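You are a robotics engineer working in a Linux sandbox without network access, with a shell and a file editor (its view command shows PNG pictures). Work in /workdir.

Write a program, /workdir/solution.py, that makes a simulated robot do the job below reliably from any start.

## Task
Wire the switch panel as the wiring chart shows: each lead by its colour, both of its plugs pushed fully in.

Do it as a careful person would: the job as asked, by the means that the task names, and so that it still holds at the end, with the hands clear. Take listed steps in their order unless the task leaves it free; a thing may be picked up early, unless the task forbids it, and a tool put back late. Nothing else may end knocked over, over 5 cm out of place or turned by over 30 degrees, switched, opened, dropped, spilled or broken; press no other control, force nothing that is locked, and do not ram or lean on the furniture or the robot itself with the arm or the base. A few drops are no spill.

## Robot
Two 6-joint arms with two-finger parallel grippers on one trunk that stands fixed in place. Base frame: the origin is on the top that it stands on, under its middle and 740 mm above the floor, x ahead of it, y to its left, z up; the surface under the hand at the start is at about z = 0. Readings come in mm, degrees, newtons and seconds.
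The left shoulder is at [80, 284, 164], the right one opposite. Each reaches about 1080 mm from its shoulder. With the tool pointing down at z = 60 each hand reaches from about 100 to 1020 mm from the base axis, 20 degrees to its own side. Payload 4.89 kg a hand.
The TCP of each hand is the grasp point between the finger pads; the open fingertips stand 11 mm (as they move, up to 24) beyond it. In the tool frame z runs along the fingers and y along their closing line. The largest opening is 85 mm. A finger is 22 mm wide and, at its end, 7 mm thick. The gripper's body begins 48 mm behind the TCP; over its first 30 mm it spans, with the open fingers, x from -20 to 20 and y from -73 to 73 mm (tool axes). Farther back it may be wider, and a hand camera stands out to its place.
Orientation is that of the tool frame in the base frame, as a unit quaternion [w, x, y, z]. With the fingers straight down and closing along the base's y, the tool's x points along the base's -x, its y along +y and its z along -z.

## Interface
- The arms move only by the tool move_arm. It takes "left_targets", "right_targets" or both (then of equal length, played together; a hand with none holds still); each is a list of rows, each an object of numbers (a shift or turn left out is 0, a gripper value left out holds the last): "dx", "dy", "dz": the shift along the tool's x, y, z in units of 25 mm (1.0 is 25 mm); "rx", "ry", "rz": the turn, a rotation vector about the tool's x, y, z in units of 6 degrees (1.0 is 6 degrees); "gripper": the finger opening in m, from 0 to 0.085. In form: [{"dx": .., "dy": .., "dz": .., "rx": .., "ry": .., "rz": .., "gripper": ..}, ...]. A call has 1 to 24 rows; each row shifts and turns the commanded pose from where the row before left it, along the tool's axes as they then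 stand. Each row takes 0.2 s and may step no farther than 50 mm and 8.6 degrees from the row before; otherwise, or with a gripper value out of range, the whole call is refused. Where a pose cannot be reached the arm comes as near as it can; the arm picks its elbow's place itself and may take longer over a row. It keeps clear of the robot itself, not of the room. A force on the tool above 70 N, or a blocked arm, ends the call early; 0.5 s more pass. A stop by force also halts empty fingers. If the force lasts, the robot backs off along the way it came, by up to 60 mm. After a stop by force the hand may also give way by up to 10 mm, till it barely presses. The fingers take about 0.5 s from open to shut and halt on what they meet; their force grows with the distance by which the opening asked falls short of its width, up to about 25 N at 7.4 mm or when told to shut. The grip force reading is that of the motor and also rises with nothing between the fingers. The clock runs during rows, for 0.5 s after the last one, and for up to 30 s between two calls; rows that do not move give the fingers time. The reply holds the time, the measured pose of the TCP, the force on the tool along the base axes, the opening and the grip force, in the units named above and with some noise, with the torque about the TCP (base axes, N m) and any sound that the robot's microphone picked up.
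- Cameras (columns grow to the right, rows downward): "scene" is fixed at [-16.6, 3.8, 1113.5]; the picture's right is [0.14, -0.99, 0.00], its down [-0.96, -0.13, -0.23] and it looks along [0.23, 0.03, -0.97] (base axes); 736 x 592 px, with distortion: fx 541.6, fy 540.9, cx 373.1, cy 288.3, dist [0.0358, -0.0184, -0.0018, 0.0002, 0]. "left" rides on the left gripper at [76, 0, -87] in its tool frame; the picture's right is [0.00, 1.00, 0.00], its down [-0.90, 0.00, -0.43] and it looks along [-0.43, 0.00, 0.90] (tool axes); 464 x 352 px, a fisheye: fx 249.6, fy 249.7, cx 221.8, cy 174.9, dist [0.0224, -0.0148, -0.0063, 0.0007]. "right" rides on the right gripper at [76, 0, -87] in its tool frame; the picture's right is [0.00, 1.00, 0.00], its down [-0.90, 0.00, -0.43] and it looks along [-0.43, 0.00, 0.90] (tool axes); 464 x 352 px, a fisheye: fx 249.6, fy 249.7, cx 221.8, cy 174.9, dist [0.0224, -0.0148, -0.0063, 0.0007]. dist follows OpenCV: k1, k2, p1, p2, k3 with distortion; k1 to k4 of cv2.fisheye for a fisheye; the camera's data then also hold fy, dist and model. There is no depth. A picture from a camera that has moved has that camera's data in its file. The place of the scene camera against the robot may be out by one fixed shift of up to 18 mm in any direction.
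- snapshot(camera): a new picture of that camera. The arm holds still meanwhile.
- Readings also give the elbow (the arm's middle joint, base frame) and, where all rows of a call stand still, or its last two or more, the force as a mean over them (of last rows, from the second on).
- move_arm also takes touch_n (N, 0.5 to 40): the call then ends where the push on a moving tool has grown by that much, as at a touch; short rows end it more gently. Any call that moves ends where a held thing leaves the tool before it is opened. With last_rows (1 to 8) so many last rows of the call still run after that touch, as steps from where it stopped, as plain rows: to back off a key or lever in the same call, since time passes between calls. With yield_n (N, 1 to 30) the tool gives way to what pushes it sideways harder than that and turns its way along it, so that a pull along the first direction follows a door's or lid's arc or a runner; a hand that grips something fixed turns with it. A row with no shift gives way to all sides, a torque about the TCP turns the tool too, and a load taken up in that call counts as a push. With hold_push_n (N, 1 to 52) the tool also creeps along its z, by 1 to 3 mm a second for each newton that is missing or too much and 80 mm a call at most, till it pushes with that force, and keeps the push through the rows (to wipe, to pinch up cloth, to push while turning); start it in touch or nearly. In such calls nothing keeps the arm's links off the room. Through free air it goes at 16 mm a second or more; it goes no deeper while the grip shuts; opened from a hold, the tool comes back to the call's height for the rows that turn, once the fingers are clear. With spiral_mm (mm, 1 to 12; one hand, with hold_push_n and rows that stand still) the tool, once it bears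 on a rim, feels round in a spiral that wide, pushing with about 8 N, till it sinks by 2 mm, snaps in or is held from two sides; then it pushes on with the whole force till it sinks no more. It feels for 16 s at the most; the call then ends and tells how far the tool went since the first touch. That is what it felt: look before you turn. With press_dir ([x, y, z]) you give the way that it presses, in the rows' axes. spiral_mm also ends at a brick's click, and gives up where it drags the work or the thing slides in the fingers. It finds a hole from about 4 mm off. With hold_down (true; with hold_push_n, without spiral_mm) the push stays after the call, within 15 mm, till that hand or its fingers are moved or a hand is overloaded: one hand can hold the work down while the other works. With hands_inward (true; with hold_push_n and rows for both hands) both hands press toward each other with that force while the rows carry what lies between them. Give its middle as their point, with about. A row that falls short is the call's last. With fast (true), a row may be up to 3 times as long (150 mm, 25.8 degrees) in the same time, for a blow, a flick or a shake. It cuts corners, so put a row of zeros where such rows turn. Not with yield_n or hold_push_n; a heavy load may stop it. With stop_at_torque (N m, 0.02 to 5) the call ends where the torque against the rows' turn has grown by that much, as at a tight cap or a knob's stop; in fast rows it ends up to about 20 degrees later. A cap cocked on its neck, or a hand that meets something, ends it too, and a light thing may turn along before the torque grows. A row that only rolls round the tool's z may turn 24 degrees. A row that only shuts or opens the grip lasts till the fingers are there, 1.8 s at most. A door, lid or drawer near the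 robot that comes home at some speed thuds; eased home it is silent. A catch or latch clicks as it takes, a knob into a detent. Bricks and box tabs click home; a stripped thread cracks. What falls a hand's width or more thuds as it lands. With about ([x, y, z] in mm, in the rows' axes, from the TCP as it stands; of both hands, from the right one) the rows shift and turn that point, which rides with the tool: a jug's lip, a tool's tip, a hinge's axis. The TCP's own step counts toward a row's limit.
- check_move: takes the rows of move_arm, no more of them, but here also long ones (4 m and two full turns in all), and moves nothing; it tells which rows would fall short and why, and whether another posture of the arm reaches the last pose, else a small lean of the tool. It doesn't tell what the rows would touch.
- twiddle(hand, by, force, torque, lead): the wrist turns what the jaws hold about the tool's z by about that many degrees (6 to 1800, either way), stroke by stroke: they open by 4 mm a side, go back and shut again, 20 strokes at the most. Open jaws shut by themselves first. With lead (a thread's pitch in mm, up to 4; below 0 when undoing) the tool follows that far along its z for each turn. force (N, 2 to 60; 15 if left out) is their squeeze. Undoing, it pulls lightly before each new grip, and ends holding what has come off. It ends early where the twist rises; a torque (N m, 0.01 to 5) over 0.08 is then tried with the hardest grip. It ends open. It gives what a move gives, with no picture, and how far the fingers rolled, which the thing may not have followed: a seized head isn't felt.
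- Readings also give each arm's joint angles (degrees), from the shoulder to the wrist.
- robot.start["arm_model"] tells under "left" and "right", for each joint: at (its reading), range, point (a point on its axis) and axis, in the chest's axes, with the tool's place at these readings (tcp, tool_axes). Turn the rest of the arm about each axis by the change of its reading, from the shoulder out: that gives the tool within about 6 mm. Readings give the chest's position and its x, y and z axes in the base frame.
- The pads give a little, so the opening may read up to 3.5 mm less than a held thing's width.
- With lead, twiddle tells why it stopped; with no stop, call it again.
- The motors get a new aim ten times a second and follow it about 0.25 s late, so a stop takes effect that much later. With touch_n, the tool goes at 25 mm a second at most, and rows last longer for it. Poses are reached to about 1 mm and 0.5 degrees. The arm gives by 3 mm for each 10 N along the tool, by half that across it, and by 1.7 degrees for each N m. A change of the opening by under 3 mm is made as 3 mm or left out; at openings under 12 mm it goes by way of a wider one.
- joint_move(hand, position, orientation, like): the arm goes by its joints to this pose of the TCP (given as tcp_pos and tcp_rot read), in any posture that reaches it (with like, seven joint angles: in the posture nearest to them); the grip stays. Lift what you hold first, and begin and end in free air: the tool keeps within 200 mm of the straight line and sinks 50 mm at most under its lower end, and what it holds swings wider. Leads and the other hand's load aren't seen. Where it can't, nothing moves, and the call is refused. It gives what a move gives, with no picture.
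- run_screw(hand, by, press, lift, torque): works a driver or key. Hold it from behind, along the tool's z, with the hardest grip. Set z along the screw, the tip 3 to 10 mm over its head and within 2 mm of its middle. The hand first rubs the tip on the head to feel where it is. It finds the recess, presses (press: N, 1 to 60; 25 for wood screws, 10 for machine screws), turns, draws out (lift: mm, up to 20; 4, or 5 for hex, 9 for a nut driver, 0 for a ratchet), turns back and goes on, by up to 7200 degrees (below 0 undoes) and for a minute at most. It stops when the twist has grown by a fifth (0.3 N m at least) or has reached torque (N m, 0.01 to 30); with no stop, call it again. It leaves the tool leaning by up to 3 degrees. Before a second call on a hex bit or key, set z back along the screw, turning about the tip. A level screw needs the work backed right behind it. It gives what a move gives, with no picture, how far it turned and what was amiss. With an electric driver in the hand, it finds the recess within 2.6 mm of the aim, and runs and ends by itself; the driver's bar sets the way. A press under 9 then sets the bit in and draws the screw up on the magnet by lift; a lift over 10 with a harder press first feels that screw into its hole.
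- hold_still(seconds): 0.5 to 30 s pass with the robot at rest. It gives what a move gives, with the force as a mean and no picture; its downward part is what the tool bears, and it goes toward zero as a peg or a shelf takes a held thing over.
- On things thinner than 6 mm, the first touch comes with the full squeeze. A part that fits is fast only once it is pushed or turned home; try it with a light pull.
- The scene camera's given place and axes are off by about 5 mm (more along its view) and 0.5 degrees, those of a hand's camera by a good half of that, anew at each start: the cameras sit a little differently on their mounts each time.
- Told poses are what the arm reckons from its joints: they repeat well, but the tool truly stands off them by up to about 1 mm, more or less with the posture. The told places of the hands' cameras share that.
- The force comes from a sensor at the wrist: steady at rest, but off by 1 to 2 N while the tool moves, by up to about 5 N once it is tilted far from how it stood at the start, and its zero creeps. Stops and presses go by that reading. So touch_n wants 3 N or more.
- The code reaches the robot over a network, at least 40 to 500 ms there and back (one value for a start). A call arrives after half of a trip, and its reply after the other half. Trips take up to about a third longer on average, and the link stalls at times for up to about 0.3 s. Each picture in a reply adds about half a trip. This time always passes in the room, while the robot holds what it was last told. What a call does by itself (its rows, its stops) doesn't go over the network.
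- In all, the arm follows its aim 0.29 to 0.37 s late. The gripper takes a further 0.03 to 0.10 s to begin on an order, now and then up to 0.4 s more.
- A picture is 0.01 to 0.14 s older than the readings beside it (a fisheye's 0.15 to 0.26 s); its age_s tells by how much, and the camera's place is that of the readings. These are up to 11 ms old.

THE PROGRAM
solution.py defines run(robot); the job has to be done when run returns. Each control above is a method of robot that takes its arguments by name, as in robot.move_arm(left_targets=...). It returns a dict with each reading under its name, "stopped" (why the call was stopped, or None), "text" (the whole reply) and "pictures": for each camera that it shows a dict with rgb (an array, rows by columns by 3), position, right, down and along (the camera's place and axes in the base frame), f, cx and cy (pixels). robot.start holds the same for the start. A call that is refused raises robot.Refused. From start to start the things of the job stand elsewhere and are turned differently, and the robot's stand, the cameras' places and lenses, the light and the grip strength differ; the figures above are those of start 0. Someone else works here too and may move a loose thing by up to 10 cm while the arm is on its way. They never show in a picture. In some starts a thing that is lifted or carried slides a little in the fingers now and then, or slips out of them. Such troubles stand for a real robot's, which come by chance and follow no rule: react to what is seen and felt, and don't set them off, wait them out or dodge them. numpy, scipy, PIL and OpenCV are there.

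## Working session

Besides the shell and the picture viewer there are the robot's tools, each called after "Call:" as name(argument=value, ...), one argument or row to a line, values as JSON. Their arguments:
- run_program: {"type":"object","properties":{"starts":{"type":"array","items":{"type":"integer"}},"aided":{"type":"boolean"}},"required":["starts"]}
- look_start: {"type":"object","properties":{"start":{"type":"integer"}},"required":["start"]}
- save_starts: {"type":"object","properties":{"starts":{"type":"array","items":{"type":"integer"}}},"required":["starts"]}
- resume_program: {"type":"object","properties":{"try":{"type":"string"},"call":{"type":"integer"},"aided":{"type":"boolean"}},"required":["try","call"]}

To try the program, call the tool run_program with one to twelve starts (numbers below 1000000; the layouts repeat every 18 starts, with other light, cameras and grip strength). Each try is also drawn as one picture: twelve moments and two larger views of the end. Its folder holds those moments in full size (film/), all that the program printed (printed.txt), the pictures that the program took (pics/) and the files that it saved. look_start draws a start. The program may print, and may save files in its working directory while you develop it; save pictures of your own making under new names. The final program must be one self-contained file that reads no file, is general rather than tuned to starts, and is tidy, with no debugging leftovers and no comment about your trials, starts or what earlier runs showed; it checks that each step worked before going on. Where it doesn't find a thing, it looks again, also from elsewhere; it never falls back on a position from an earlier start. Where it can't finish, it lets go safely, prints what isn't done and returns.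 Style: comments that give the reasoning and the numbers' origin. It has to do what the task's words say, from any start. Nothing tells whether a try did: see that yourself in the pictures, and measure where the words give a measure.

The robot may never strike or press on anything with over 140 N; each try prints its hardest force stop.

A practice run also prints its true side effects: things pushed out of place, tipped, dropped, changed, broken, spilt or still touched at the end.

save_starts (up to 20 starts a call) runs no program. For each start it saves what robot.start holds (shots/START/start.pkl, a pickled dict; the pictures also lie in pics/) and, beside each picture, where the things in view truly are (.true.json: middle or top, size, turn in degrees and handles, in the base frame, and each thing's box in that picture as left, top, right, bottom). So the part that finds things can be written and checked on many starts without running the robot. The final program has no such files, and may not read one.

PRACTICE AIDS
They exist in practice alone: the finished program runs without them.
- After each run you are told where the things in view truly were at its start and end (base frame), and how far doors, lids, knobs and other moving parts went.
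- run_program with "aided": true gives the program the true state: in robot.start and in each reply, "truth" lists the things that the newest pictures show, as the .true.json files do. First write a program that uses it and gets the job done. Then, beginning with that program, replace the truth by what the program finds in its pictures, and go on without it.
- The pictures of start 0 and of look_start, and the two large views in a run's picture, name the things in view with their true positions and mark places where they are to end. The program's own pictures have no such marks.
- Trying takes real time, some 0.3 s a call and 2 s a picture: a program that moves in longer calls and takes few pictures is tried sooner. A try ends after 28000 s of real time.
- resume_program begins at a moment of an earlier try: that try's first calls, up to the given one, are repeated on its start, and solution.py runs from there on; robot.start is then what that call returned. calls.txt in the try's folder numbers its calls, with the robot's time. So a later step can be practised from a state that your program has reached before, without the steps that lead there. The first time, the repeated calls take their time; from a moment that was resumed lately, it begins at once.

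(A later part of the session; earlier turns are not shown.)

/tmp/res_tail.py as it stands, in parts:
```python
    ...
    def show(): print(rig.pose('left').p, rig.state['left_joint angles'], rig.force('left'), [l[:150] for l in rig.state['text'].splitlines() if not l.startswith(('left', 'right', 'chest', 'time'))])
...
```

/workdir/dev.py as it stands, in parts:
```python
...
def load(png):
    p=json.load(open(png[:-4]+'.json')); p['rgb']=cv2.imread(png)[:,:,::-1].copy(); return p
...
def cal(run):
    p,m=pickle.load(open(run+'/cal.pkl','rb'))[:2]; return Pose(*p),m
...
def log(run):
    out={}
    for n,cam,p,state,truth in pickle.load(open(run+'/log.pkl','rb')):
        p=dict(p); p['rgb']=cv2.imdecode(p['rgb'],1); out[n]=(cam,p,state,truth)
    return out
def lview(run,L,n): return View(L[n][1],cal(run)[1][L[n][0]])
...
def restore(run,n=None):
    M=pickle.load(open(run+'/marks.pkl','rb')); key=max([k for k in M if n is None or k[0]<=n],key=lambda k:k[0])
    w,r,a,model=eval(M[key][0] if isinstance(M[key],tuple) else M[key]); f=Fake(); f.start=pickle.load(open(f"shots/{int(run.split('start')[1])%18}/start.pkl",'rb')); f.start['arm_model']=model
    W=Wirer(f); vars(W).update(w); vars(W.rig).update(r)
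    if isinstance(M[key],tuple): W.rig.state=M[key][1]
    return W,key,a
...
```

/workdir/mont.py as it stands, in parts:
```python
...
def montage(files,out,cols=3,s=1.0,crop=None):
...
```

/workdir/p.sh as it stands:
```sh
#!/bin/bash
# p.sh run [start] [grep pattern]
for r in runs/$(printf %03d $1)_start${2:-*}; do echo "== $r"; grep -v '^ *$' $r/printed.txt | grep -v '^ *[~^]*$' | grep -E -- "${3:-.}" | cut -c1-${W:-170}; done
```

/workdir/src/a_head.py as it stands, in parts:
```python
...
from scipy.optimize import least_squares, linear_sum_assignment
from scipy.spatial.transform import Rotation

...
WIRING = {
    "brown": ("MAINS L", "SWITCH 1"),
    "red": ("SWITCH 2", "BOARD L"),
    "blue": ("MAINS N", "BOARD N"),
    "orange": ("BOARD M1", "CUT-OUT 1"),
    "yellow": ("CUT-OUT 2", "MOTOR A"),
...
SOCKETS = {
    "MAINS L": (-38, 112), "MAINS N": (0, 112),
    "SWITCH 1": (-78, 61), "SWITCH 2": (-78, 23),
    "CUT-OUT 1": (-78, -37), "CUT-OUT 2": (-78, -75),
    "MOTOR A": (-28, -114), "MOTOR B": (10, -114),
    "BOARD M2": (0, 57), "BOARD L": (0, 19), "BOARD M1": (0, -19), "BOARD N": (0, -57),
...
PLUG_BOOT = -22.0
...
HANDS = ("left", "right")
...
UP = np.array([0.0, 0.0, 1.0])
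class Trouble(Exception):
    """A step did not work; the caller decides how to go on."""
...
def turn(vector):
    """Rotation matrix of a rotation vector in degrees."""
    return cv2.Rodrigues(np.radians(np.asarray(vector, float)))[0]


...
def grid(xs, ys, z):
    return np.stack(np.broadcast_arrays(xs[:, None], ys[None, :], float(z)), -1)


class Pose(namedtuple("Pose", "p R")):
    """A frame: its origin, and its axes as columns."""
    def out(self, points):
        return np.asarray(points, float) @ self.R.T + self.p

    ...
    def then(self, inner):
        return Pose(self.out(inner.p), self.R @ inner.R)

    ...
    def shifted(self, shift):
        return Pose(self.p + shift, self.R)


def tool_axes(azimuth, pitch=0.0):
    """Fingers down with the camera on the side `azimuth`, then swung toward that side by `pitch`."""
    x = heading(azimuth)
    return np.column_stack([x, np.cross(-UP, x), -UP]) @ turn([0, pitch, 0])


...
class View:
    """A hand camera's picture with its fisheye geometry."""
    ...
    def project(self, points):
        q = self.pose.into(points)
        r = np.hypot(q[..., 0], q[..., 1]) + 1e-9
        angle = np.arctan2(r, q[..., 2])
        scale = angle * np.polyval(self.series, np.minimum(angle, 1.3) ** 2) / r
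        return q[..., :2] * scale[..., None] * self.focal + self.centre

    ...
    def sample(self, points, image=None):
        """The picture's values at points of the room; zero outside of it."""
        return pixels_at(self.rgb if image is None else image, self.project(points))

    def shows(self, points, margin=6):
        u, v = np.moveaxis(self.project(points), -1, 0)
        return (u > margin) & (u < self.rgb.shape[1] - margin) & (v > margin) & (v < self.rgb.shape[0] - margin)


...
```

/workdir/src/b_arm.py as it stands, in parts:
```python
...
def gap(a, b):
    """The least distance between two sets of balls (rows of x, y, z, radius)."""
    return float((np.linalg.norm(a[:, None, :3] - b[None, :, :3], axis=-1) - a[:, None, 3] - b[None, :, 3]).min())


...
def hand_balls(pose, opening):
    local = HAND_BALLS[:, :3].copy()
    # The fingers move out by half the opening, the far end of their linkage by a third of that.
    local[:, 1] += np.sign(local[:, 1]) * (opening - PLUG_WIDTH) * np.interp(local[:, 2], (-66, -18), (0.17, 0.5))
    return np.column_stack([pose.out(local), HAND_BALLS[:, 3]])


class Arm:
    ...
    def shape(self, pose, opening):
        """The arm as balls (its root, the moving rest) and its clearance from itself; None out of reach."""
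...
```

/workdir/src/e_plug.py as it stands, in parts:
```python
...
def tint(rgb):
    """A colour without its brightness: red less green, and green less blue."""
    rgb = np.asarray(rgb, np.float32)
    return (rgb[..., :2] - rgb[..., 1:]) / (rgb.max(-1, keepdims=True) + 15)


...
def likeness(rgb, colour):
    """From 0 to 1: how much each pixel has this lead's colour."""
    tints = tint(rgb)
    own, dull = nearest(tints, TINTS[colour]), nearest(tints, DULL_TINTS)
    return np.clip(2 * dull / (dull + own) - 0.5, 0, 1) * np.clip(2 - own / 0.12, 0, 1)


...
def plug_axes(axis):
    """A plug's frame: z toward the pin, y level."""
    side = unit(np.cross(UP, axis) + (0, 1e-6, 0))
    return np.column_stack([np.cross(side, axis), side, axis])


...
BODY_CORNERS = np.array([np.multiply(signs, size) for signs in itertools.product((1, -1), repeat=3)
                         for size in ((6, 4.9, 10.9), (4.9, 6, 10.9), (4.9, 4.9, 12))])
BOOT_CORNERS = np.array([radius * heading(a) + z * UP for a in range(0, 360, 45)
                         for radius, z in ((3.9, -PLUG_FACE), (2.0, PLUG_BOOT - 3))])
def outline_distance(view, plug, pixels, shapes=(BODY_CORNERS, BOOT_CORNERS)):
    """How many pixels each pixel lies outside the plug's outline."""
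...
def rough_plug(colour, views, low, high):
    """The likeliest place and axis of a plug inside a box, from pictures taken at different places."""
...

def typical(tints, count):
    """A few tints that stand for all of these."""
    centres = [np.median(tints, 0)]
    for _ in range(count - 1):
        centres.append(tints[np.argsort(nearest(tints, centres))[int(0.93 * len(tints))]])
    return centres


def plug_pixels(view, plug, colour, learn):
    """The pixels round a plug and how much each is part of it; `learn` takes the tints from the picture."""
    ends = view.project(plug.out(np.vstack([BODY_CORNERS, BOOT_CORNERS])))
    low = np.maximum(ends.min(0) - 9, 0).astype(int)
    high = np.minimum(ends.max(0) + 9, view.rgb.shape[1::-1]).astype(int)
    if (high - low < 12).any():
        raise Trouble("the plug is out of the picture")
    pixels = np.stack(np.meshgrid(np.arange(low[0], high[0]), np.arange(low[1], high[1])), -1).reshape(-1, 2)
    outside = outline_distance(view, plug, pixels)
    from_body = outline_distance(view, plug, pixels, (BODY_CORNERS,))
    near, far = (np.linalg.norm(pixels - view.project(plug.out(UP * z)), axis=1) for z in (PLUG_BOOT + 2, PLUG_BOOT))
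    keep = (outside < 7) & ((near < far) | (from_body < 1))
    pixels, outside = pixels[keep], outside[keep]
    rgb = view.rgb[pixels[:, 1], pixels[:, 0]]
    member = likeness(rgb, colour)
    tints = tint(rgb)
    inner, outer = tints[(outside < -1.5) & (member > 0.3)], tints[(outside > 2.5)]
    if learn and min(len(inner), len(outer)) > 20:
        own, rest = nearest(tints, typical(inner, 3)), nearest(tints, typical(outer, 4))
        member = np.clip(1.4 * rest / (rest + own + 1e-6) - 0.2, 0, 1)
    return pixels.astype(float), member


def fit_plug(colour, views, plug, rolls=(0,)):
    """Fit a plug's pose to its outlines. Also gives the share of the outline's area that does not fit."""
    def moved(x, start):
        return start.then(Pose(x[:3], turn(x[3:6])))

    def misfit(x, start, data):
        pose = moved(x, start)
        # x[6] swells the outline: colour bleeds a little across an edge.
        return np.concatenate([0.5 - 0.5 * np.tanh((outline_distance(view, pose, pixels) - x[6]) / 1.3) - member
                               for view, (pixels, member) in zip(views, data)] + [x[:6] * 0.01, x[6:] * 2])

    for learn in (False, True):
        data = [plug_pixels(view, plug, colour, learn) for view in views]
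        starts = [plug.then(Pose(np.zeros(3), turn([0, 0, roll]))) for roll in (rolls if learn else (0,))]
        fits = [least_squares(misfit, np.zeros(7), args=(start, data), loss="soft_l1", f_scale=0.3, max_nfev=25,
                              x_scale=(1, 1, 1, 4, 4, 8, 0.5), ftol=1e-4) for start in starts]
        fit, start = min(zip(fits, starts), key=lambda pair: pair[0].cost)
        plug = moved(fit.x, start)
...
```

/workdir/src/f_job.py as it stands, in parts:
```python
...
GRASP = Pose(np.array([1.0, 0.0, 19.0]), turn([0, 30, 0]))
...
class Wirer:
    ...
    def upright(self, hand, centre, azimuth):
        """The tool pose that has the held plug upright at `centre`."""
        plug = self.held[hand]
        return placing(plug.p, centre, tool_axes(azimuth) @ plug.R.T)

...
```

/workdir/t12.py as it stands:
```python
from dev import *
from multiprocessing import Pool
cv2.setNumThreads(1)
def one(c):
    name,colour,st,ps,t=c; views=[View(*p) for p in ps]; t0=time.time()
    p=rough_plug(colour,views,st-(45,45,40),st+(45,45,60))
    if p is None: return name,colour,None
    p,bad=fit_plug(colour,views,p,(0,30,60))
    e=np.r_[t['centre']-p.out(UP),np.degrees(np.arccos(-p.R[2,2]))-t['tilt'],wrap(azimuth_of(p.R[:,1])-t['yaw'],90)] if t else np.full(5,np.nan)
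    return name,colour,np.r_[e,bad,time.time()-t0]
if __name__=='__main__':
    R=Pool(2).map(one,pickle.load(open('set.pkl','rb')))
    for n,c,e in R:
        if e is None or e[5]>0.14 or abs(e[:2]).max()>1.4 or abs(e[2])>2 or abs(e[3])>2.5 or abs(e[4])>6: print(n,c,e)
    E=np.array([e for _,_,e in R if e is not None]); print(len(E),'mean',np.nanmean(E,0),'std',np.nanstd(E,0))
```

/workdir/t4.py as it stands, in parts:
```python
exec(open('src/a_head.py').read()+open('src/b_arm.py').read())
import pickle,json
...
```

```bash
cd /workdir && OMP_NUM_THREADS=1 python3 t12.py && cat > show.py <<'E'
# show.py name... : the fan views of set.pkl cases with the fit and membership
from dev import *
S={c[0]:c for c in pickle.load(open('set.pkl','rb'))}; ims=[]
for name in sys.argv[1:]:
    _,colour,st,ps,t=S[name][:5]; views=[View(*p) for p in ps[:3]]
    p=rough_plug(colour,views,st-(45,45,40),st+(45,45,60))
    if p is None: p=Pose(np.array(t['centre']),plug_axes(-UP))
    else: p,bad=fit_plug(colour,views,p,(0,30,60))
    for v in views:
        c=v.project(p.p).astype(int); x0,y0=c-(24,40); crop=lambda im:cv2.resize(im[y0:y0+80,x0:x0+48],None,fx=4,fy=4,interpolation=cv2.INTER_NEAREST)
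        a=crop(v.rgb[:,:,::-1].copy()); px,m,*w=plug_pixels(v,p,colour,True); M=np.zeros_like(v.rgb); M[:]=(80,0,0); px=px.astype(int); M[px[:,1],px[:,0]]=(m*255)[:,None]
        if w: M[px[w[0]<0.5,1],px[w[0]<0.5,0]]=(0,0,200)
        b=crop(M); h=cv2.convexHull(((v.project(p.out(BODY_CORNERS))-(x0,y0)+.5)*4).astype(np.int32)); cv2.polylines(b,[h],True,(0,255,0)); ims+=[a,b]
montage(ims,'v/a.png',6,1.0)
E
```

```text
013_start0#65 brown [ 0.67  0.01 -0.63  0.22  6.65  0.05  0.44]
013_start0#124 yellow [ 0.9  -0.01 -0.63  1.33 21.68  0.1   0.48]
013_start0#145 yellow [  2.55  -1.58  -1.01   1.39 -15.93   0.33   0.64]
013_start1#66 brown [  0.76  -0.24  -0.41   1.98 -12.87   0.05   0.42]
013_start1#187 yellow [ 0.1   0.57 -0.35  1.54 12.07  0.06  0.51]
013_start1#534 orange [ 0.37 -0.44 -0.21 -0.09 -9.75  0.06  0.45]
013_start15#65 brown [-0.28  0.33 -1.5   0.44 11.23  0.13  0.42]
013_start2#65 brown [-0.21  0.09 -0.19 -0.27 -1.39  0.22  0.47]
013_start2#152 yellow [ 0.25 -0.68 -1.25 -0.04  5.18  0.16  0.45]
013_start2#237 blue [-0.03 -1.02 -1.26  1.04  9.03  0.14  0.48]
013_start2#396 red [-1.38 -1.63 -0.18 -0.03 -1.11  0.    0.44]
013_start2#417 red [ 0.6   0.12  0.98  0.33 -7.72  0.03  0.44]
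013_start2#556 orange [0.27 0.21 0.62 0.22 9.05 0.02 0.46]
013_start3#65 brown [ 0.17  0.63 -1.3  -0.29 -9.11  0.09  0.48]
013_start3#139 yellow [ 0.15  0.46 -2.23  0.94  1.81  0.01  0.5 ]
013_start3#161 yellow [-0.42  0.32 -1.05  0.03  4.5   0.19  0.44]
013_start3#431 red [ 0.28 -0.74 -2.09 -0.82  5.22  0.    0.49]
013_start5#68 brown [  0.37   0.39  -2.04  -0.4  -11.17   0.08   0.42]
013_start5#127 yellow [-0.42  1.21 -0.83 -1.15 12.43  0.18  0.54]
013_start5#148 yellow [  2.41  -1.11  -3.02   5.5  -34.33   0.36   0.61]
46 mean [ 0.21 -0.14 -0.85  0.49  0.12  0.06  0.47] std [0.74 0.66 0.8  1.06 8.98 0.08 0.05]
```

```bash
cd /workdir && python3 show.py '013_start0#145' '013_start5#148' '013_start0#124' '013_start2#65' '013_start1#66'
```

```text
(no output)
```

View /workdir/v/a.png

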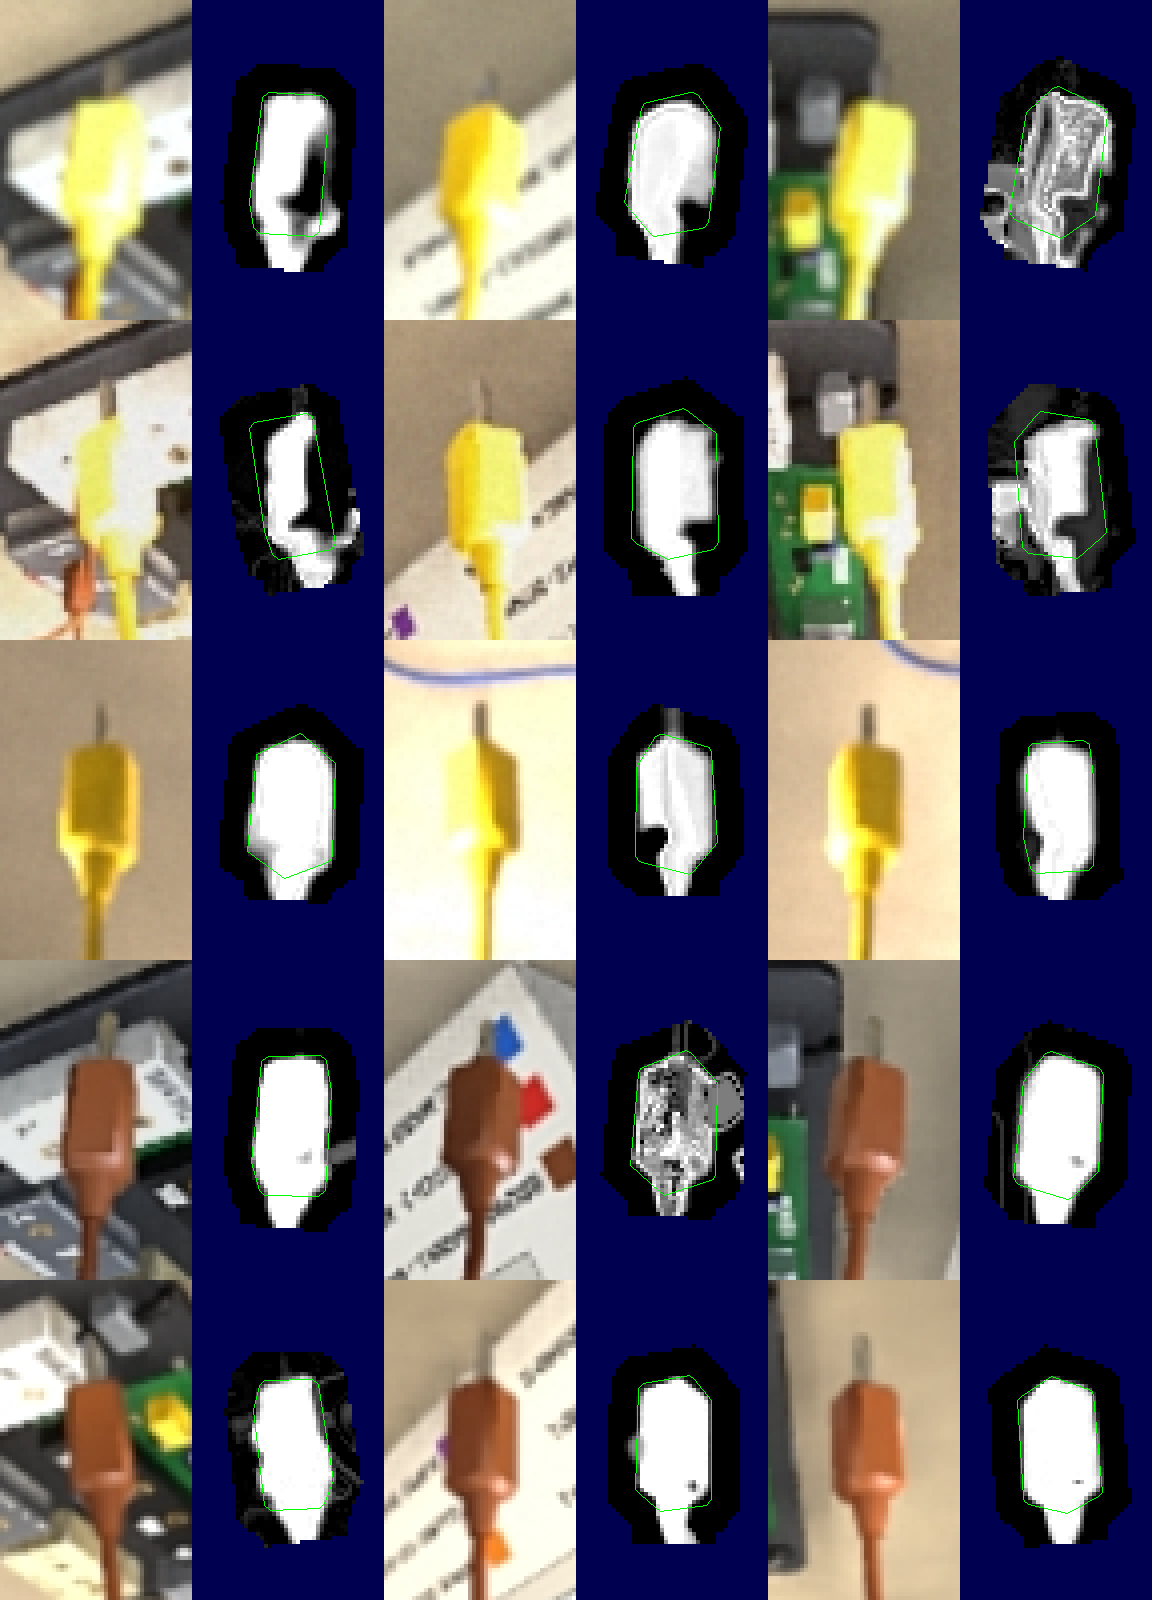

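```bash
cd /workdir && python3 - <<'E'
s=open('src/e_plug.py').read()
i=s.index('def typical(')
s=s[:i]+'''def plug_pixels(view, plug, colour, learn):
    """The pixels round a plug, how much each is part of it and how sure that is.

    With `learn` a pixel is judged by the colours that lie well inside and outside of the outline near it.
    """
    ends = view.project(plug.out(np.vstack([BODY_CORNERS, BOOT_CORNERS])))
    low = np.maximum(ends.min(0) - 9, 0).astype(int)
    high = np.minimum(ends.max(0) + 9, view.rgb.shape[1::-1]).astype(int)
    if (high - low < 20).any():
        raise Trouble("the plug is out of the picture")
    pixels = np.stack(np.meshgrid(np.arange(low[0], high[0]), np.arange(low[1], high[1])), -1).reshape(-1, 2)
    outside = outline_distance(view, plug, pixels)
    from_body = outline_distance(view, plug, pixels, (BODY_CORNERS,))
    near, far = (np.linalg.norm(pixels - view.project(plug.out(UP * z)), axis=1) for z in (PLUG_BOOT + 2, PLUG_BOOT))
    keep = (outside < 7) & ((near < far) | (from_body < 1))
    pixels, outside = pixels[keep], outside[keep]
    rgb = view.rgb[pixels[:, 1], pixels[:, 0]].astype(np.float32)
    member = likeness(rgb, colour)
    # Glare burns a face out to white, so white may be either.
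    burnt = np.clip((rgb.mean(1) / np.percentile(view.rgb, 99.9) - P[0]) / 0.05, 0, 1)
    weight = 1 - P[1] * burnt * (1 - member)
    inner, outer = outside < -P[2], outside > P[3]
    if learn and min(inner.sum(), outer.sum()) > 20:
        traits = np.column_stack([tint(rgb), P[4] * np.log(rgb.max(1) + 15), P[5] * pixels])
        own, rest = (cKDTree(traits[part]).query(traits, [int(P[6])])[0][:, 0] for part in (inner, outer))
        learnt = np.clip(0.5 + P[7] * (rest / (rest + own) - 0.5), 0, 1)
        member = learnt + P[8] * (member - learnt) * weight
        weight = np.clip((rest + own) / P[9], 0, 1) * (1 - P[10] * burnt)
    return pixels.astype(float), member, weight


P = [0.85, 0.9, 1.5, 2.5, 0.15, 0.006, 8, 1.8, 0.0, 0.35, 0.0]


def fit_plug(colour, views, plug, rolls=(0,)):
    """Fit a plug's pose to its outlines. Also gives the share of the outline's area that does not fit."""
    def moved(x, start):
        return start.then(Pose(x[:3], turn(x[3:6])))

    def misfit(x, start, data):
        pose = moved(x, start)
        # x[6] swells the outline: colour bleeds a little across an edge.
        return np.concatenate([weight * (0.5 - 0.5 * np.tanh((outline_distance(view, pose, pixels) - x[6]) / 1.3) - member)
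                               for view, (pixels, member, weight) in zip(views, data)] + [x[:6] * 0.01, x[6:] * 2])

    for learn, tries in ((False, (0,)), (True, rolls), (True, (0,))):
        data = [plug_pixels(view, plug, colour, learn) for view in views]
        starts = [plug.then(Pose(np.zeros(3), turn([0, 0, roll]))) for roll in tries]
        fits = [least_squares(misfit, np.zeros(7), args=(start, data), loss="soft_l1", f_scale=0.3, max_nfev=25,
                              x_scale=(1, 1, 1, 4, 4, 8, 0.5), ftol=1e-4) for start in starts]
        fit, start = min(zip(fits, starts), key=lambda pair: pair[0].cost)
        plug = moved(fit.x, start)
    parts = np.split(fit.fun, np.cumsum([len(pixels) for pixels, _, _ in data]))
    return plug, max(float((abs(part) > 0.5).sum() / ((outline_distance(view, plug, pixels) < 0).sum() + 1))
                     for part, view, (pixels, _, _) in zip(parts, views, data))


'''
open('src/e_plug.py','w').write(s)
s=open('src/a_head.py').read().replace("from scipy.spatial.transform","from scipy.spatial import cKDTree\nfrom scipy.spatial.transform"); open('src/a_head.py','w').write(s)
E
cat > t14.py <<'E'
from dev import *
import dev,t12
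from multiprocessing import Pool
P0=list(P)
def job(a):
    dev.P[:]=a[0]; return t12.one(a[1])
if __name__=='__main__':
    S=pickle.load(open('set.pkl','rb')); pool=Pool(2)
    for ch in eval(sys.argv[1]):
        p=list(P0)
        for k,v in ch.items(): p[k]=v
        E=np.array([e for _,_,e in pool.map(job,[(p,c) for c in S]) if e is not None])
        print(ch,'mean',np.nanmean(E,0)[[2,3,5]],'std',np.nanstd(E,0)[:5],'max',np.nanmax(abs(E),0)[:6])
E
OMP_NUM_THREADS=1 python3 t14.py "[{},{4:0.0},{4:0.3},{5:0.002},{5:0.012},{8:0.4},{10:0.8},{8:0.4,10:0.8},{7:1.3},{7:2.6},{6:20},{0:0.78},{2:2.2},{3:1.8}]"
```

```text
{} mean [-1.09  0.44  0.01] std [0.6  0.62 0.8  0.69 4.35] max [ 1.8   1.65  2.85  2.16 11.91  0.04]
{4: 0.0} mean [-1.11  0.41  0.01] std [0.61 0.62 0.79 0.7  4.58] max [ 1.81  1.64  2.85  2.18 11.43  0.05]
{4: 0.3} mean [-1.07  0.47  0.01] std [0.6  0.62 0.8  0.67 4.05] max [ 1.79  1.65  2.81  2.07 11.76  0.04]
{5: 0.002} mean [-0.97  0.45  0.01] std [0.6  0.62 0.8  0.67 4.3 ] max [ 1.69  1.62  2.64  1.81 10.69  0.04]
{5: 0.012} mean [-1.09  0.45  0.01] std [0.61 0.64 0.78 0.73 4.98] max [ 1.92  1.68  2.81  2.52 14.02  0.04]
{8: 0.4} mean [-1.    0.42  0.01] std [0.61 0.64 0.78 0.64 4.33] max [ 1.85  1.61  2.62  2.03 11.    0.05]
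{10: 0.8} mean [-1.11  0.48  0.01] std [0.6  0.62 0.8  0.73 4.16] max [1.74 1.65 2.82 2.45 9.78 0.05]
{8: 0.4, 10: 0.8} mean [-1.01  0.43  0.01] std [0.61 0.64 0.78 0.66 4.19] max [ 1.82  1.61  2.54  2.08 10.09  0.05]
{7: 1.3} mean [-1.06  0.42  0.  ] std [0.6  0.63 0.79 0.67 4.58] max [ 1.82  1.64  2.77  2.12 12.71  0.03]
{7: 2.6} mean [-1.11  0.46  0.02] std [0.6  0.62 0.8  0.71 4.33] max [ 1.79  1.63  2.91  2.17 11.27  0.06]
{6: 20} mean [-1.    0.39  0.02] std [0.6  0.62 0.81 0.69 4.84] max [ 1.83  1.64  2.7   1.87 12.07  0.07]
{0: 0.78} mean [-1.09  0.45  0.01] std [0.6  0.63 0.8  0.7  4.37] max [ 1.78  1.65  2.85  2.11 11.95  0.03]
{2: 2.2} mean [-1.11  0.45  0.01] std [0.6  0.62 0.8  0.71 4.54] max [ 1.75  1.65  2.87  2.31 11.26  0.04]
{3: 1.8} mean [-1.08  0.46  0.01] std [0.61 0.63 0.79 0.68 4.51] max [ 1.86  1.65  2.81  2.12 11.97  0.04]
```

```bash
cd /workdir && python3 - <<'E'
s=open('src/e_plug.py').read()
a=s.index("    # Glare burns a face"); b=s.index("def fit_plug")
s=s[:a]+'''    # Glare burns a face out to white, so white may be either.
    weight = np.interp(rgb.mean(1) / np.percentile(view.rgb, 99.9), (0.8, 0.87), (1, 0.15))
    inner, outer = outside < -1.5, outside > 2.5
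    if learn and min(inner.sum(), outer.sum()) > 20:
        traits = np.column_stack([tint(rgb), 0.25 * np.log(rgb.max(1) + 15), 0.003 * pixels])
        own, rest = (cKDTree(traits[part]).query(traits, [8])[0][:, 0] for part in (inner, outer))
        member = np.clip(1.8 * rest / (rest + own) - 0.4, 0, 1)
        weight *= np.clip((rest + own) / 0.35, 0, 1)
    return pixels.astype(float), member, weight


'''+s[b:]
a=s.index("    parts = np.split(fit.fun")
s=s[:a]+'''    return plug, max(blank_share(view, plug, colour) for view in views)


def blank_share(view, plug, colour):
    """The share of the plug's outline that surely shows something else."""
    pixels, member, weight = plug_pixels(view, plug, colour, False)
    return float(np.mean((weight * (1 - member) > 0.6)[outline_distance(view, plug, pixels) < 0]))


'''
s=s.replace("Also gives the share of the outline's area that does not fit.","Also gives the worst picture's blank share.")
open('src/e_plug.py','w').write(s)
E
cat > t15.py <<'E'
from dev import *
import t12
from multiprocessing import Pool
if __name__=='__main__':
    S=pickle.load(open('set.pkl','rb')); pool=Pool(2)
    for d in (0,2,5,10):
        T=[(a,b,c,[(p,m+(np.r_[d,0,0,0,0,0] if i==2 else 0)) for i,(p,m) in enumerate(ps)],t) for a,b,c,ps,t in S]
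        E=np.array([e for _,_,e in pool.map(t12.one,T) if e is not None])
        print(d,len(E),'std',np.nanstd(E,0)[:5],'bad',np.percentile(E[:,5],[0,10,50,90,95,100]))
E
OMP_NUM_THREADS=1 python3 t15.py
```

```text
0 46 std [0.6  0.63 0.8  0.7  3.81] bad [0.02 0.05 0.09 0.14 0.17 0.19]
2 46 std [ 1.    0.87  0.93  1.36 14.35] bad [0.06 0.09 0.14 0.19 0.2  0.23]
5 46 std [ 1.8   2.77  1.95 33.38 14.22] bad [0.09 0.18 0.38 0.45 0.48 0.52]
10 46 std [ 4.23  5.71  4.88 34.26 27.44] bad [0.15 0.27 0.5  0.79 0.82 0.84]
```

```bash
cd /workdir && W=150 ./p.sh 13 2 | grep -A22 'carry.*SWITCH 2' | tail -24; python3 - <<'E'
import glob,re,numpy as np
H=[]
for f in glob.glob('/workdir/runs/013*/printed.txt'):
    L=open(f).read().splitlines()
    for a,b in zip(L,L[1:]):
        if ' in True' in b: H.append(float(a.split('[')[1].split(']')[0].split()[2]))
print(np.sort(H).round(1))
E
```

```text
#478   width 12.00 [1.3 0.5 19.0] TRUE d=[0.76 -0.15 0.27] tilt 9 yaw 69.0
#478 carry 21.50 (SWITCH 2 BOARD L) (-155.00 0.00) 37.83
#483 plug_in left SWITCH 2 -154.73 [0.2 1.4 0.0] TRUE d=[-0.4 -1.1 0.9] tilt 0 yaw 25.0
#488     start [0.2 0.4 12.5] [-0.9 4.0 13.6]
#489       STOP stopped in row 3 (left hand): it sank and bears again, or is held from two sides; the commanded pose is now th
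#489     spiral [0.7 2.2 0.4] [0.2 -0.2 -1.6] (the left tool went since the first touch: [0.6, 1.8, -12.0] heard: snap stopped in row 3 (left hand): i
#490     press [0.8 1.5 -0.5] [-2.6 5.8 21.8] (snap)
#491     press [0.8 1.4 -0.6] [-2.7 5.7 21.8] (snap)
#494   in True [1.8 -4.3 1.1] TRUE d=[0.23 0.09 -0.02] tilt 1 yaw 25.0
#495 plug_in right BOARD L -0.22 [0.32 -0.71 0.00] TRUE d=[-0.30 -0.05 -0.30] tilt 1 yaw 180.0
#500     start [0.1 -0.4 8.7] [-1.1 -0.8 3.8]
#501     press [0.2 -0.2 1.5] [-2.8 -3.5 21.9] ()
#502     press [0.2 -0.1 1.4] [-2.4 -3.2 22.2] ()
#503     press [0.3 -0.1 1.4] [-3.4 -3.7 25.3] ()
#504     press [0.3 -0.1 1.3] [-4.2 -3.8 28.3] ()
#505     press [0.4 -0.1 1.3] [-4.6 -4.3 30.9] (snap)
#508   in True [2.2 -1.0 2.6] TRUE d=[0.2 -0.1 2.0] tilt 1 yaw 180.0
#516 pick orange ((26.07 right [314.0 -303.3 6.0] 168.00)) (0.02 0.00)
#522   width 12.00
#523 station (30.75 [400.0 -284.9 140.0])
#535 catch left ([2.5 0.0 -2.5] [-0.04 0.09 -0.99])
#535   fit [3.7 0.1 -1.3] [-0.02 0.05 -1.00] 52.58 0.01 TRUE d=[-0.7 -1.3 -0.7] tilt 3 yaw 145.0
#538   fit [3.7 -0.1 -1.4] [-0.02 0.05 -1.00] 54.10 0.01 TRUE d=[-0.6 -1.1 -0.6] tilt 3 yaw 145.0
#540   fit [3.7 -0.2 -1.6] [-0.03 0.05 -1.00] 53.59 0.02 TRUE d=[-0.69 -0.95 -0.43] tilt 3 yaw 145.0
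[-1.  -0.7 -0.7 -0.7 -0.7 -0.6 -0.6 -0.6 -0.5 -0.5 -0.5 -0.5 -0.4 -0.4
 -0.3 -0.2 -0.2 -0.2 -0.2  0.  -0.   0.1  0.1  0.1  0.1  0.2  0.2  0.3
  0.3  0.4  0.4  0.5  0.5  0.5  0.6  0.6  0.6  0.7  0.7  1.1  1.3  1.6]
```

```bash
cd /workdir && grep -h "lead:" runs/01[0-3]*/printed.txt | cut -c1-90 | sort | uniq -c | sort -rn; python3 - <<'E'
from dev import *
L=log('runs/013_start1'); print([(n,L[n][2]['left_gripper_width'],L[n][2]['right_gripper_width']) for n in L if 73<n<104])
W,key,a=restore('runs/013_start15',77); rig=W.rig; G=Pose(np.array([4.,0,20.5]),GRASP.R); W.held={h:G for h in HANDS}
pl=np.array([(0,38,42+z,r) for z,r in ((6,8),(19,3))])
for out in (0,15,30): print([round(gap(hand_balls(W.upright('left',(out,0,42+(18 if out else 0)),az),12),pl)) for az in range(0,181,15)])
run='runs/013_start1'; P0=cal(run)[0]; ims=[]
for z in (22,26,30,34):
    T=[lview(run,L,n).sample(P0.out(grid(np.arange(70,-10,-.4),np.arange(140,-140,-.4),z))) for n in list(L)[1:7]]
    ims.append(np.mean(T,0)[:,:,::-1].astype(np.uint8))
montage(ims,'v/a.png',2,1)
E
```

```text
     16 yellow lead: no plug was seen to hang still
      6 brown lead: the plug did not go into MAINS L
      2 brown lead: the hanging plug moved
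      1 red lead: the plug did not go into BOARD L
      1 purple lead: stopped in row 8 (left hand): the force on the tool changed by as much as was
      1 purple lead: stopped in row 5 (right hand): the held thing left the tool; the commanded po
      1 brown lead: the plug was not caught by its faces
      1 brown lead: stopped in row 5 (right hand): the force on the tool changed by as much as was
      1 brown lead: no room to pick it up
      1 blue lead: stopped in row 6 (right hand): the held thing left the tool; the commanded pose
      1 blue lead: stopped in row 4 (left hand): the held thing left the tool; the commanded pose 
[(74, 11.8, 1.9), (78, 11.8, 1.9), (82, 11.8, 1.9), (90, 11.8, 1.9), (91, 11.8, 1.9), (103, 11.8, 59.9)]
[3, 4, 4, 6, 8, 12, 17, 12, 8, 6, 4, 4, 3]
[14, 12, 12, 13, 16, 18, 21, 24, 24, 20, 17, 15, 13]
[23, 21, 20, 19, 20, 21, 23, 26, 30, 30, 26, 23, 22]
```

View /workdir/v/a.png

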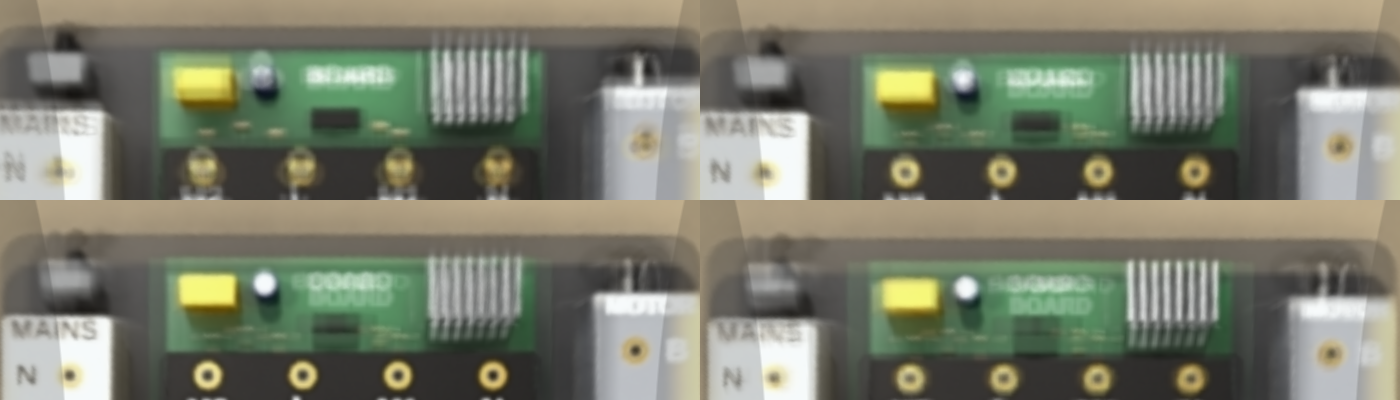

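```bash
cd /workdir && cat > t16.py <<'E'
from dev import *
import re
def lift_of(colour,views,seat):
    lifts=np.arange(-4,12.1,0.5); cost=0
    for v in views:
        px,m,w=plug_pixels(v,seat.shifted(UP*2),colour,False)
        cost=cost+np.array([(w*(0.5-m)*(0.5-0.5*np.tanh(outline_distance(v,seat.shifted(UP*z),px)/1.3))).sum() for z in lifts])
    return lifts[np.argmin(cost)]
for run in sys.argv[1:]:
    L=log(run); P0=cal(run)[0]; ns=list(L)[-4:]; views=[lview(run,L,n) for n in ns]
    az={m[0]:float(m[1]) for m in re.findall(r'plug_in \w+ (\S+ \S+) (\S+)',open(run+'/printed.txt').read())}
    print(run)
    for c in WIRING:
        o=''
        for s in WIRING[c]:
            seat=Pose(P0.out((*SOCKETS[s],42)),tool_axes(az[s])); vs=[v for v in views if v.shows(seat.p,25)]
            b=np.array([blank_share(v,seat,c) for v in vs]); vs=[v for v,x in zip(vs,b) if x<0.6]
            p,bad=fit_plug(c,vs,seat); o+='%-9s %s %s %4.1f   '%(s,b,p.p-seat.p,lift_of(c,vs,seat))
        print(o)
E
OMP_NUM_THREADS=1 python3 t16.py runs/013_start[123]
```

```text
runs/013_start1
MAINS L   [0.39 0.21 0.32] [-0.16 -0.06  0.4 ] -1.5   SWITCH 1  [0.04 0.1  0.4  0.14] [-0.2   0.14  2.02]  2.5   
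SWITCH 2  [0.03 0.22 0.39 0.04] [0.14 0.43 0.51]  0.5   BOARD L   [0.19 0.31 0.32 0.44] [-0.53  0.42  0.34] -1.5   
MAINS N   [0.58 0.85 0.49] [ 6.42  1.32 -5.28]  3.5   BOARD N   [0.59 0.23 0.35 0.3 ] [ 1.84 -0.75 -1.22] -1.0   
BOARD M1  [0.   0.01 0.03 0.07] [-0.52  0.67  1.04] -0.5   CUT-OUT 1 [0.1  0.   0.02 0.02] [0.01 0.2  0.36]  0.0   
CUT-OUT 2 [0.04 0.07 0.04 0.03] [0.17 0.25 0.87]  1.5   MOTOR A   [0.05 0.16 0.11] [0.17 0.2  0.94]  1.5   
BOARD M2  [0.62 0.23 0.6  0.55] [ 0.82 -0.33  0.73]  0.5   MOTOR B   [0.37 0.4  0.32] [0.64 0.15 1.3 ]  1.5   
runs/013_start2
MAINS L   [0.24 0.63 0.22] [-0.08  0.3  -0.12]  1.5   SWITCH 1  [0.1  0.18 0.36 0.19] [-0.02  0.14  1.09]  1.5   
SWITCH 2  [0.03 0.08 0.02 0.08] [-0.13  0.31  1.12]  1.0   BOARD L   [0.06 0.1  0.2  0.09] [-0.6   0.3   2.48]  3.0   
MAINS N   [0.36 0.34 0.18] [0.8  0.15 0.15]  1.5   BOARD N   [0.59 0.02 0.01 0.15] [-0.04  0.14  0.36]  0.0   
BOARD M1  [0.24 0.02 0.35 0.08] [-0.46  0.13  0.55] -0.5   CUT-OUT 1 [0.05 0.05 0.02 0.06] [-0.12 -0.01  0.16]  0.5   
CUT-OUT 2 [0.23 0.06 0.05 0.08] [-0.36  0.28  0.98]  1.5   MOTOR A   [0.36 0.16 0.18] [-0.72  0.67  2.04]  1.5   
BOARD M2  [0.02 0.07 0.4  0.16] [-0.52 -0.25  0.12]  0.5   MOTOR B   [0.21 0.15 0.19] [-0.48  0.48  2.01]  2.5   
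runs/013_start3
MAINS L   [0.23 0.24 0.31] [-0.19  0.26  0.25]  2.5   SWITCH 1  [0.09 0.11 0.31 0.17] [0.44 0.35 0.63]  1.0   
SWITCH 2  [0.03 0.03 0.04 0.05] [0.23 0.24 0.65]  1.0   BOARD L   [0.   0.04 0.07 0.06] [-1.09  0.14  0.46]  0.0   
MAINS N   [0.41 0.6  0.88] [ 14.3    3.76 -16.93] 12.0   BOARD N   [0.44 0.02 0.55 0.08] [-0.35  0.28  0.11]  0.0   
BOARD M1  [0.01 0.02 0.15 0.11] [-0.39  0.95  1.28]  1.0   CUT-OUT 1 [0.   0.01 0.01 0.  ] [0.25 0.35 0.1 ]  0.0   
CUT-OUT 2 [0.13 0.03 0.04 0.03] [-0.07  0.32  0.95]  1.5   MOTOR A   [0.33 0.22 0.25] [-0.03  0.22  2.14]  3.5   
BOARD M2  [0.49 0.37 0.59 0.11] [ 0.07  1.63 -0.98]  0.5   MOTOR B   [0.21 0.11 0.17] [0.49 0.39 1.31]  2.0   
```

```bash
cd /workdir && cat > t17.py <<'E'
from dev import *
import re
def lift_of(colour,v,seat):
    lifts=np.arange(-4,12.1,0.25); z=0
    out=[]
    for learn in (False,True):
        px,m,w=plug_pixels(v,seat.shifted(UP*z),colour,learn)
        cost=np.array([(w*(0.5-m)*(0.5-0.5*np.tanh(outline_distance(v,seat.shifted(UP*z),px)/1.3))).sum() for z in lifts]); z=lifts[np.argmin(cost)]; out.append(z)
    return '%4.1f/%4.1f/%.2f'%(*out,blank_share(v,seat.shifted(UP*z),colour))
for run in sys.argv[1:]:
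    L=log(run); P0=cal(run)[0]
    az={m[2]:(int(m[0]),m[1],float(m[3])) for m in re.findall(r'#(\d+) plug_in (\w+) (\S+ \S+) (\S+)',open(run+'/printed.txt').read())}
    o=''
    for c in WIRING:
        n0=max(az[s][0] for s in WIRING[c])
        for s in WIRING[c]:
            n=min(n for n in L if n>n0 and L[n][0]==az[s][1] and L[n][2]['left_gripper_width']>18)
            seat=Pose(P0.out((*SOCKETS[s],42)),tool_axes(az[s][2]))
            o+=lift_of(c,lview(run,L,n),seat)+' '
    print(o)
E
OMP_NUM_THREADS=1 python3 t17.py runs/013_start[123]
```

```text
 1.0/ 0.2/0.04  0.5/ 0.2/0.16  2.0/ 1.8/0.05 -0.2/ 0.8/0.03  1.2/ 1.0/0.05 -0.2/ 0.2/0.05  0.2/ 0.5/0.01  0.2/ 0.8/0.01  1.5/ 1.2/0.08  1.5/ 1.5/0.04  0.8/ 1.0/0.05  1.5/ 1.5/0.03 Traceback (most recent call last):
  File "/workdir/t17.py", line 19, in <module>
    o+=lift_of(c,lview(run,L,n),seat)+' '
       ~~~~~~~^^^^^^^^^^^^^^^^^^^^^^^
  File "/workdir/t17.py", line 7, in lift_of
    px,m,w=plug_pixels(v,seat.shifted(UP*z),colour,learn)
           ~~~~~~~~~~~^^^^^^^^^^^^^^^^^^^^^^^^^^^^^^^^^^^
  File "<string>", line 695, in plug_pixels
dev.Trouble: the plug is out of the picture
```

```bash
cd /workdir && sed -i "s/L\[n\]\[2\]\['left_gripper_width'\]>18/L[n][2][az[s][1]+'_gripper_width']>15/; s/^            o+=lift_of.*/            o+=lift_of(c,lview(run,L,n),seat)+' ' if n<n0+22 else '- '/" t17.py && OMP_NUM_THREADS=1 python3 t17.py runs/013_start[123]; W=200 ./p.sh 13 2 | grep -B6 -A3 "purple lead"
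```

```text
 1.0/ 0.2/0.04  0.5/ 0.2/0.16  2.0/ 1.8/0.05 -0.2/ 0.8/0.03  1.2/ 1.0/0.05 -0.2/ 0.2/0.05  0.2/ 0.5/0.01  0.2/ 0.8/0.01  1.5/ 1.2/0.08  1.5/ 1.5/0.04  0.8/ 1.0/0.05  1.5/ 1.5/0.03 
 1.8/ 1.2/0.09  1.0/ 0.5/0.21  2.0/ 1.2/0.12  1.8/ 1.8/0.03  2.0/ 1.8/0.03  0.0/ 0.5/0.05  0.0/ 0.2/0.04  0.2/ 0.8/0.04  1.5/ 0.8/0.18  1.2/ 0.8/0.06 -  3.0/ 2.2/0.08 
 0.0/-0.2/0.11  1.8/ 1.0/0.07  1.2/ 1.0/0.05  0.2/ 0.8/0.01  1.0/ 0.2/0.10  0.5/ 0.8/0.05 -0.8/-1.0/0.01  0.5/ 1.0/0.01  0.5/ 0.2/0.08  1.8/ 1.2/0.04 -0.5/-0.5/0.01  1.8/ 1.5/0.05 
#360 plug_in right MOTOR B -89.98 [-0.49 -0.43 0.00] 
#365     start [-0.0 0.4 9.1] [-2.7 3.6 6.7]
#366     press [-0.16 0.27 -0.44] [-5.4 0.0 22.5] (snap)
#367     press [-0.16 0.22 -0.46] [-5.3 -0.6 22.3] (snap)
#370   in True [0.00 0.90 0.30] 
#372       STOP stopped in row 8 (left hand): the force on the tool changed by as much as was asked; the commanded pose now li
purple lead: stopped in row 8 (left hand): the force on the tool changed by as much as was asked; the commanded pose now lies on the row's line, as far along as the tool got
#377 pick red ((25.08 right [253.1 -254.1 6.0] 60.00)) (0.00 0.00)
#383   width 12.00
#384 station (27.19 [400.0 -284.9 140.0])
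```

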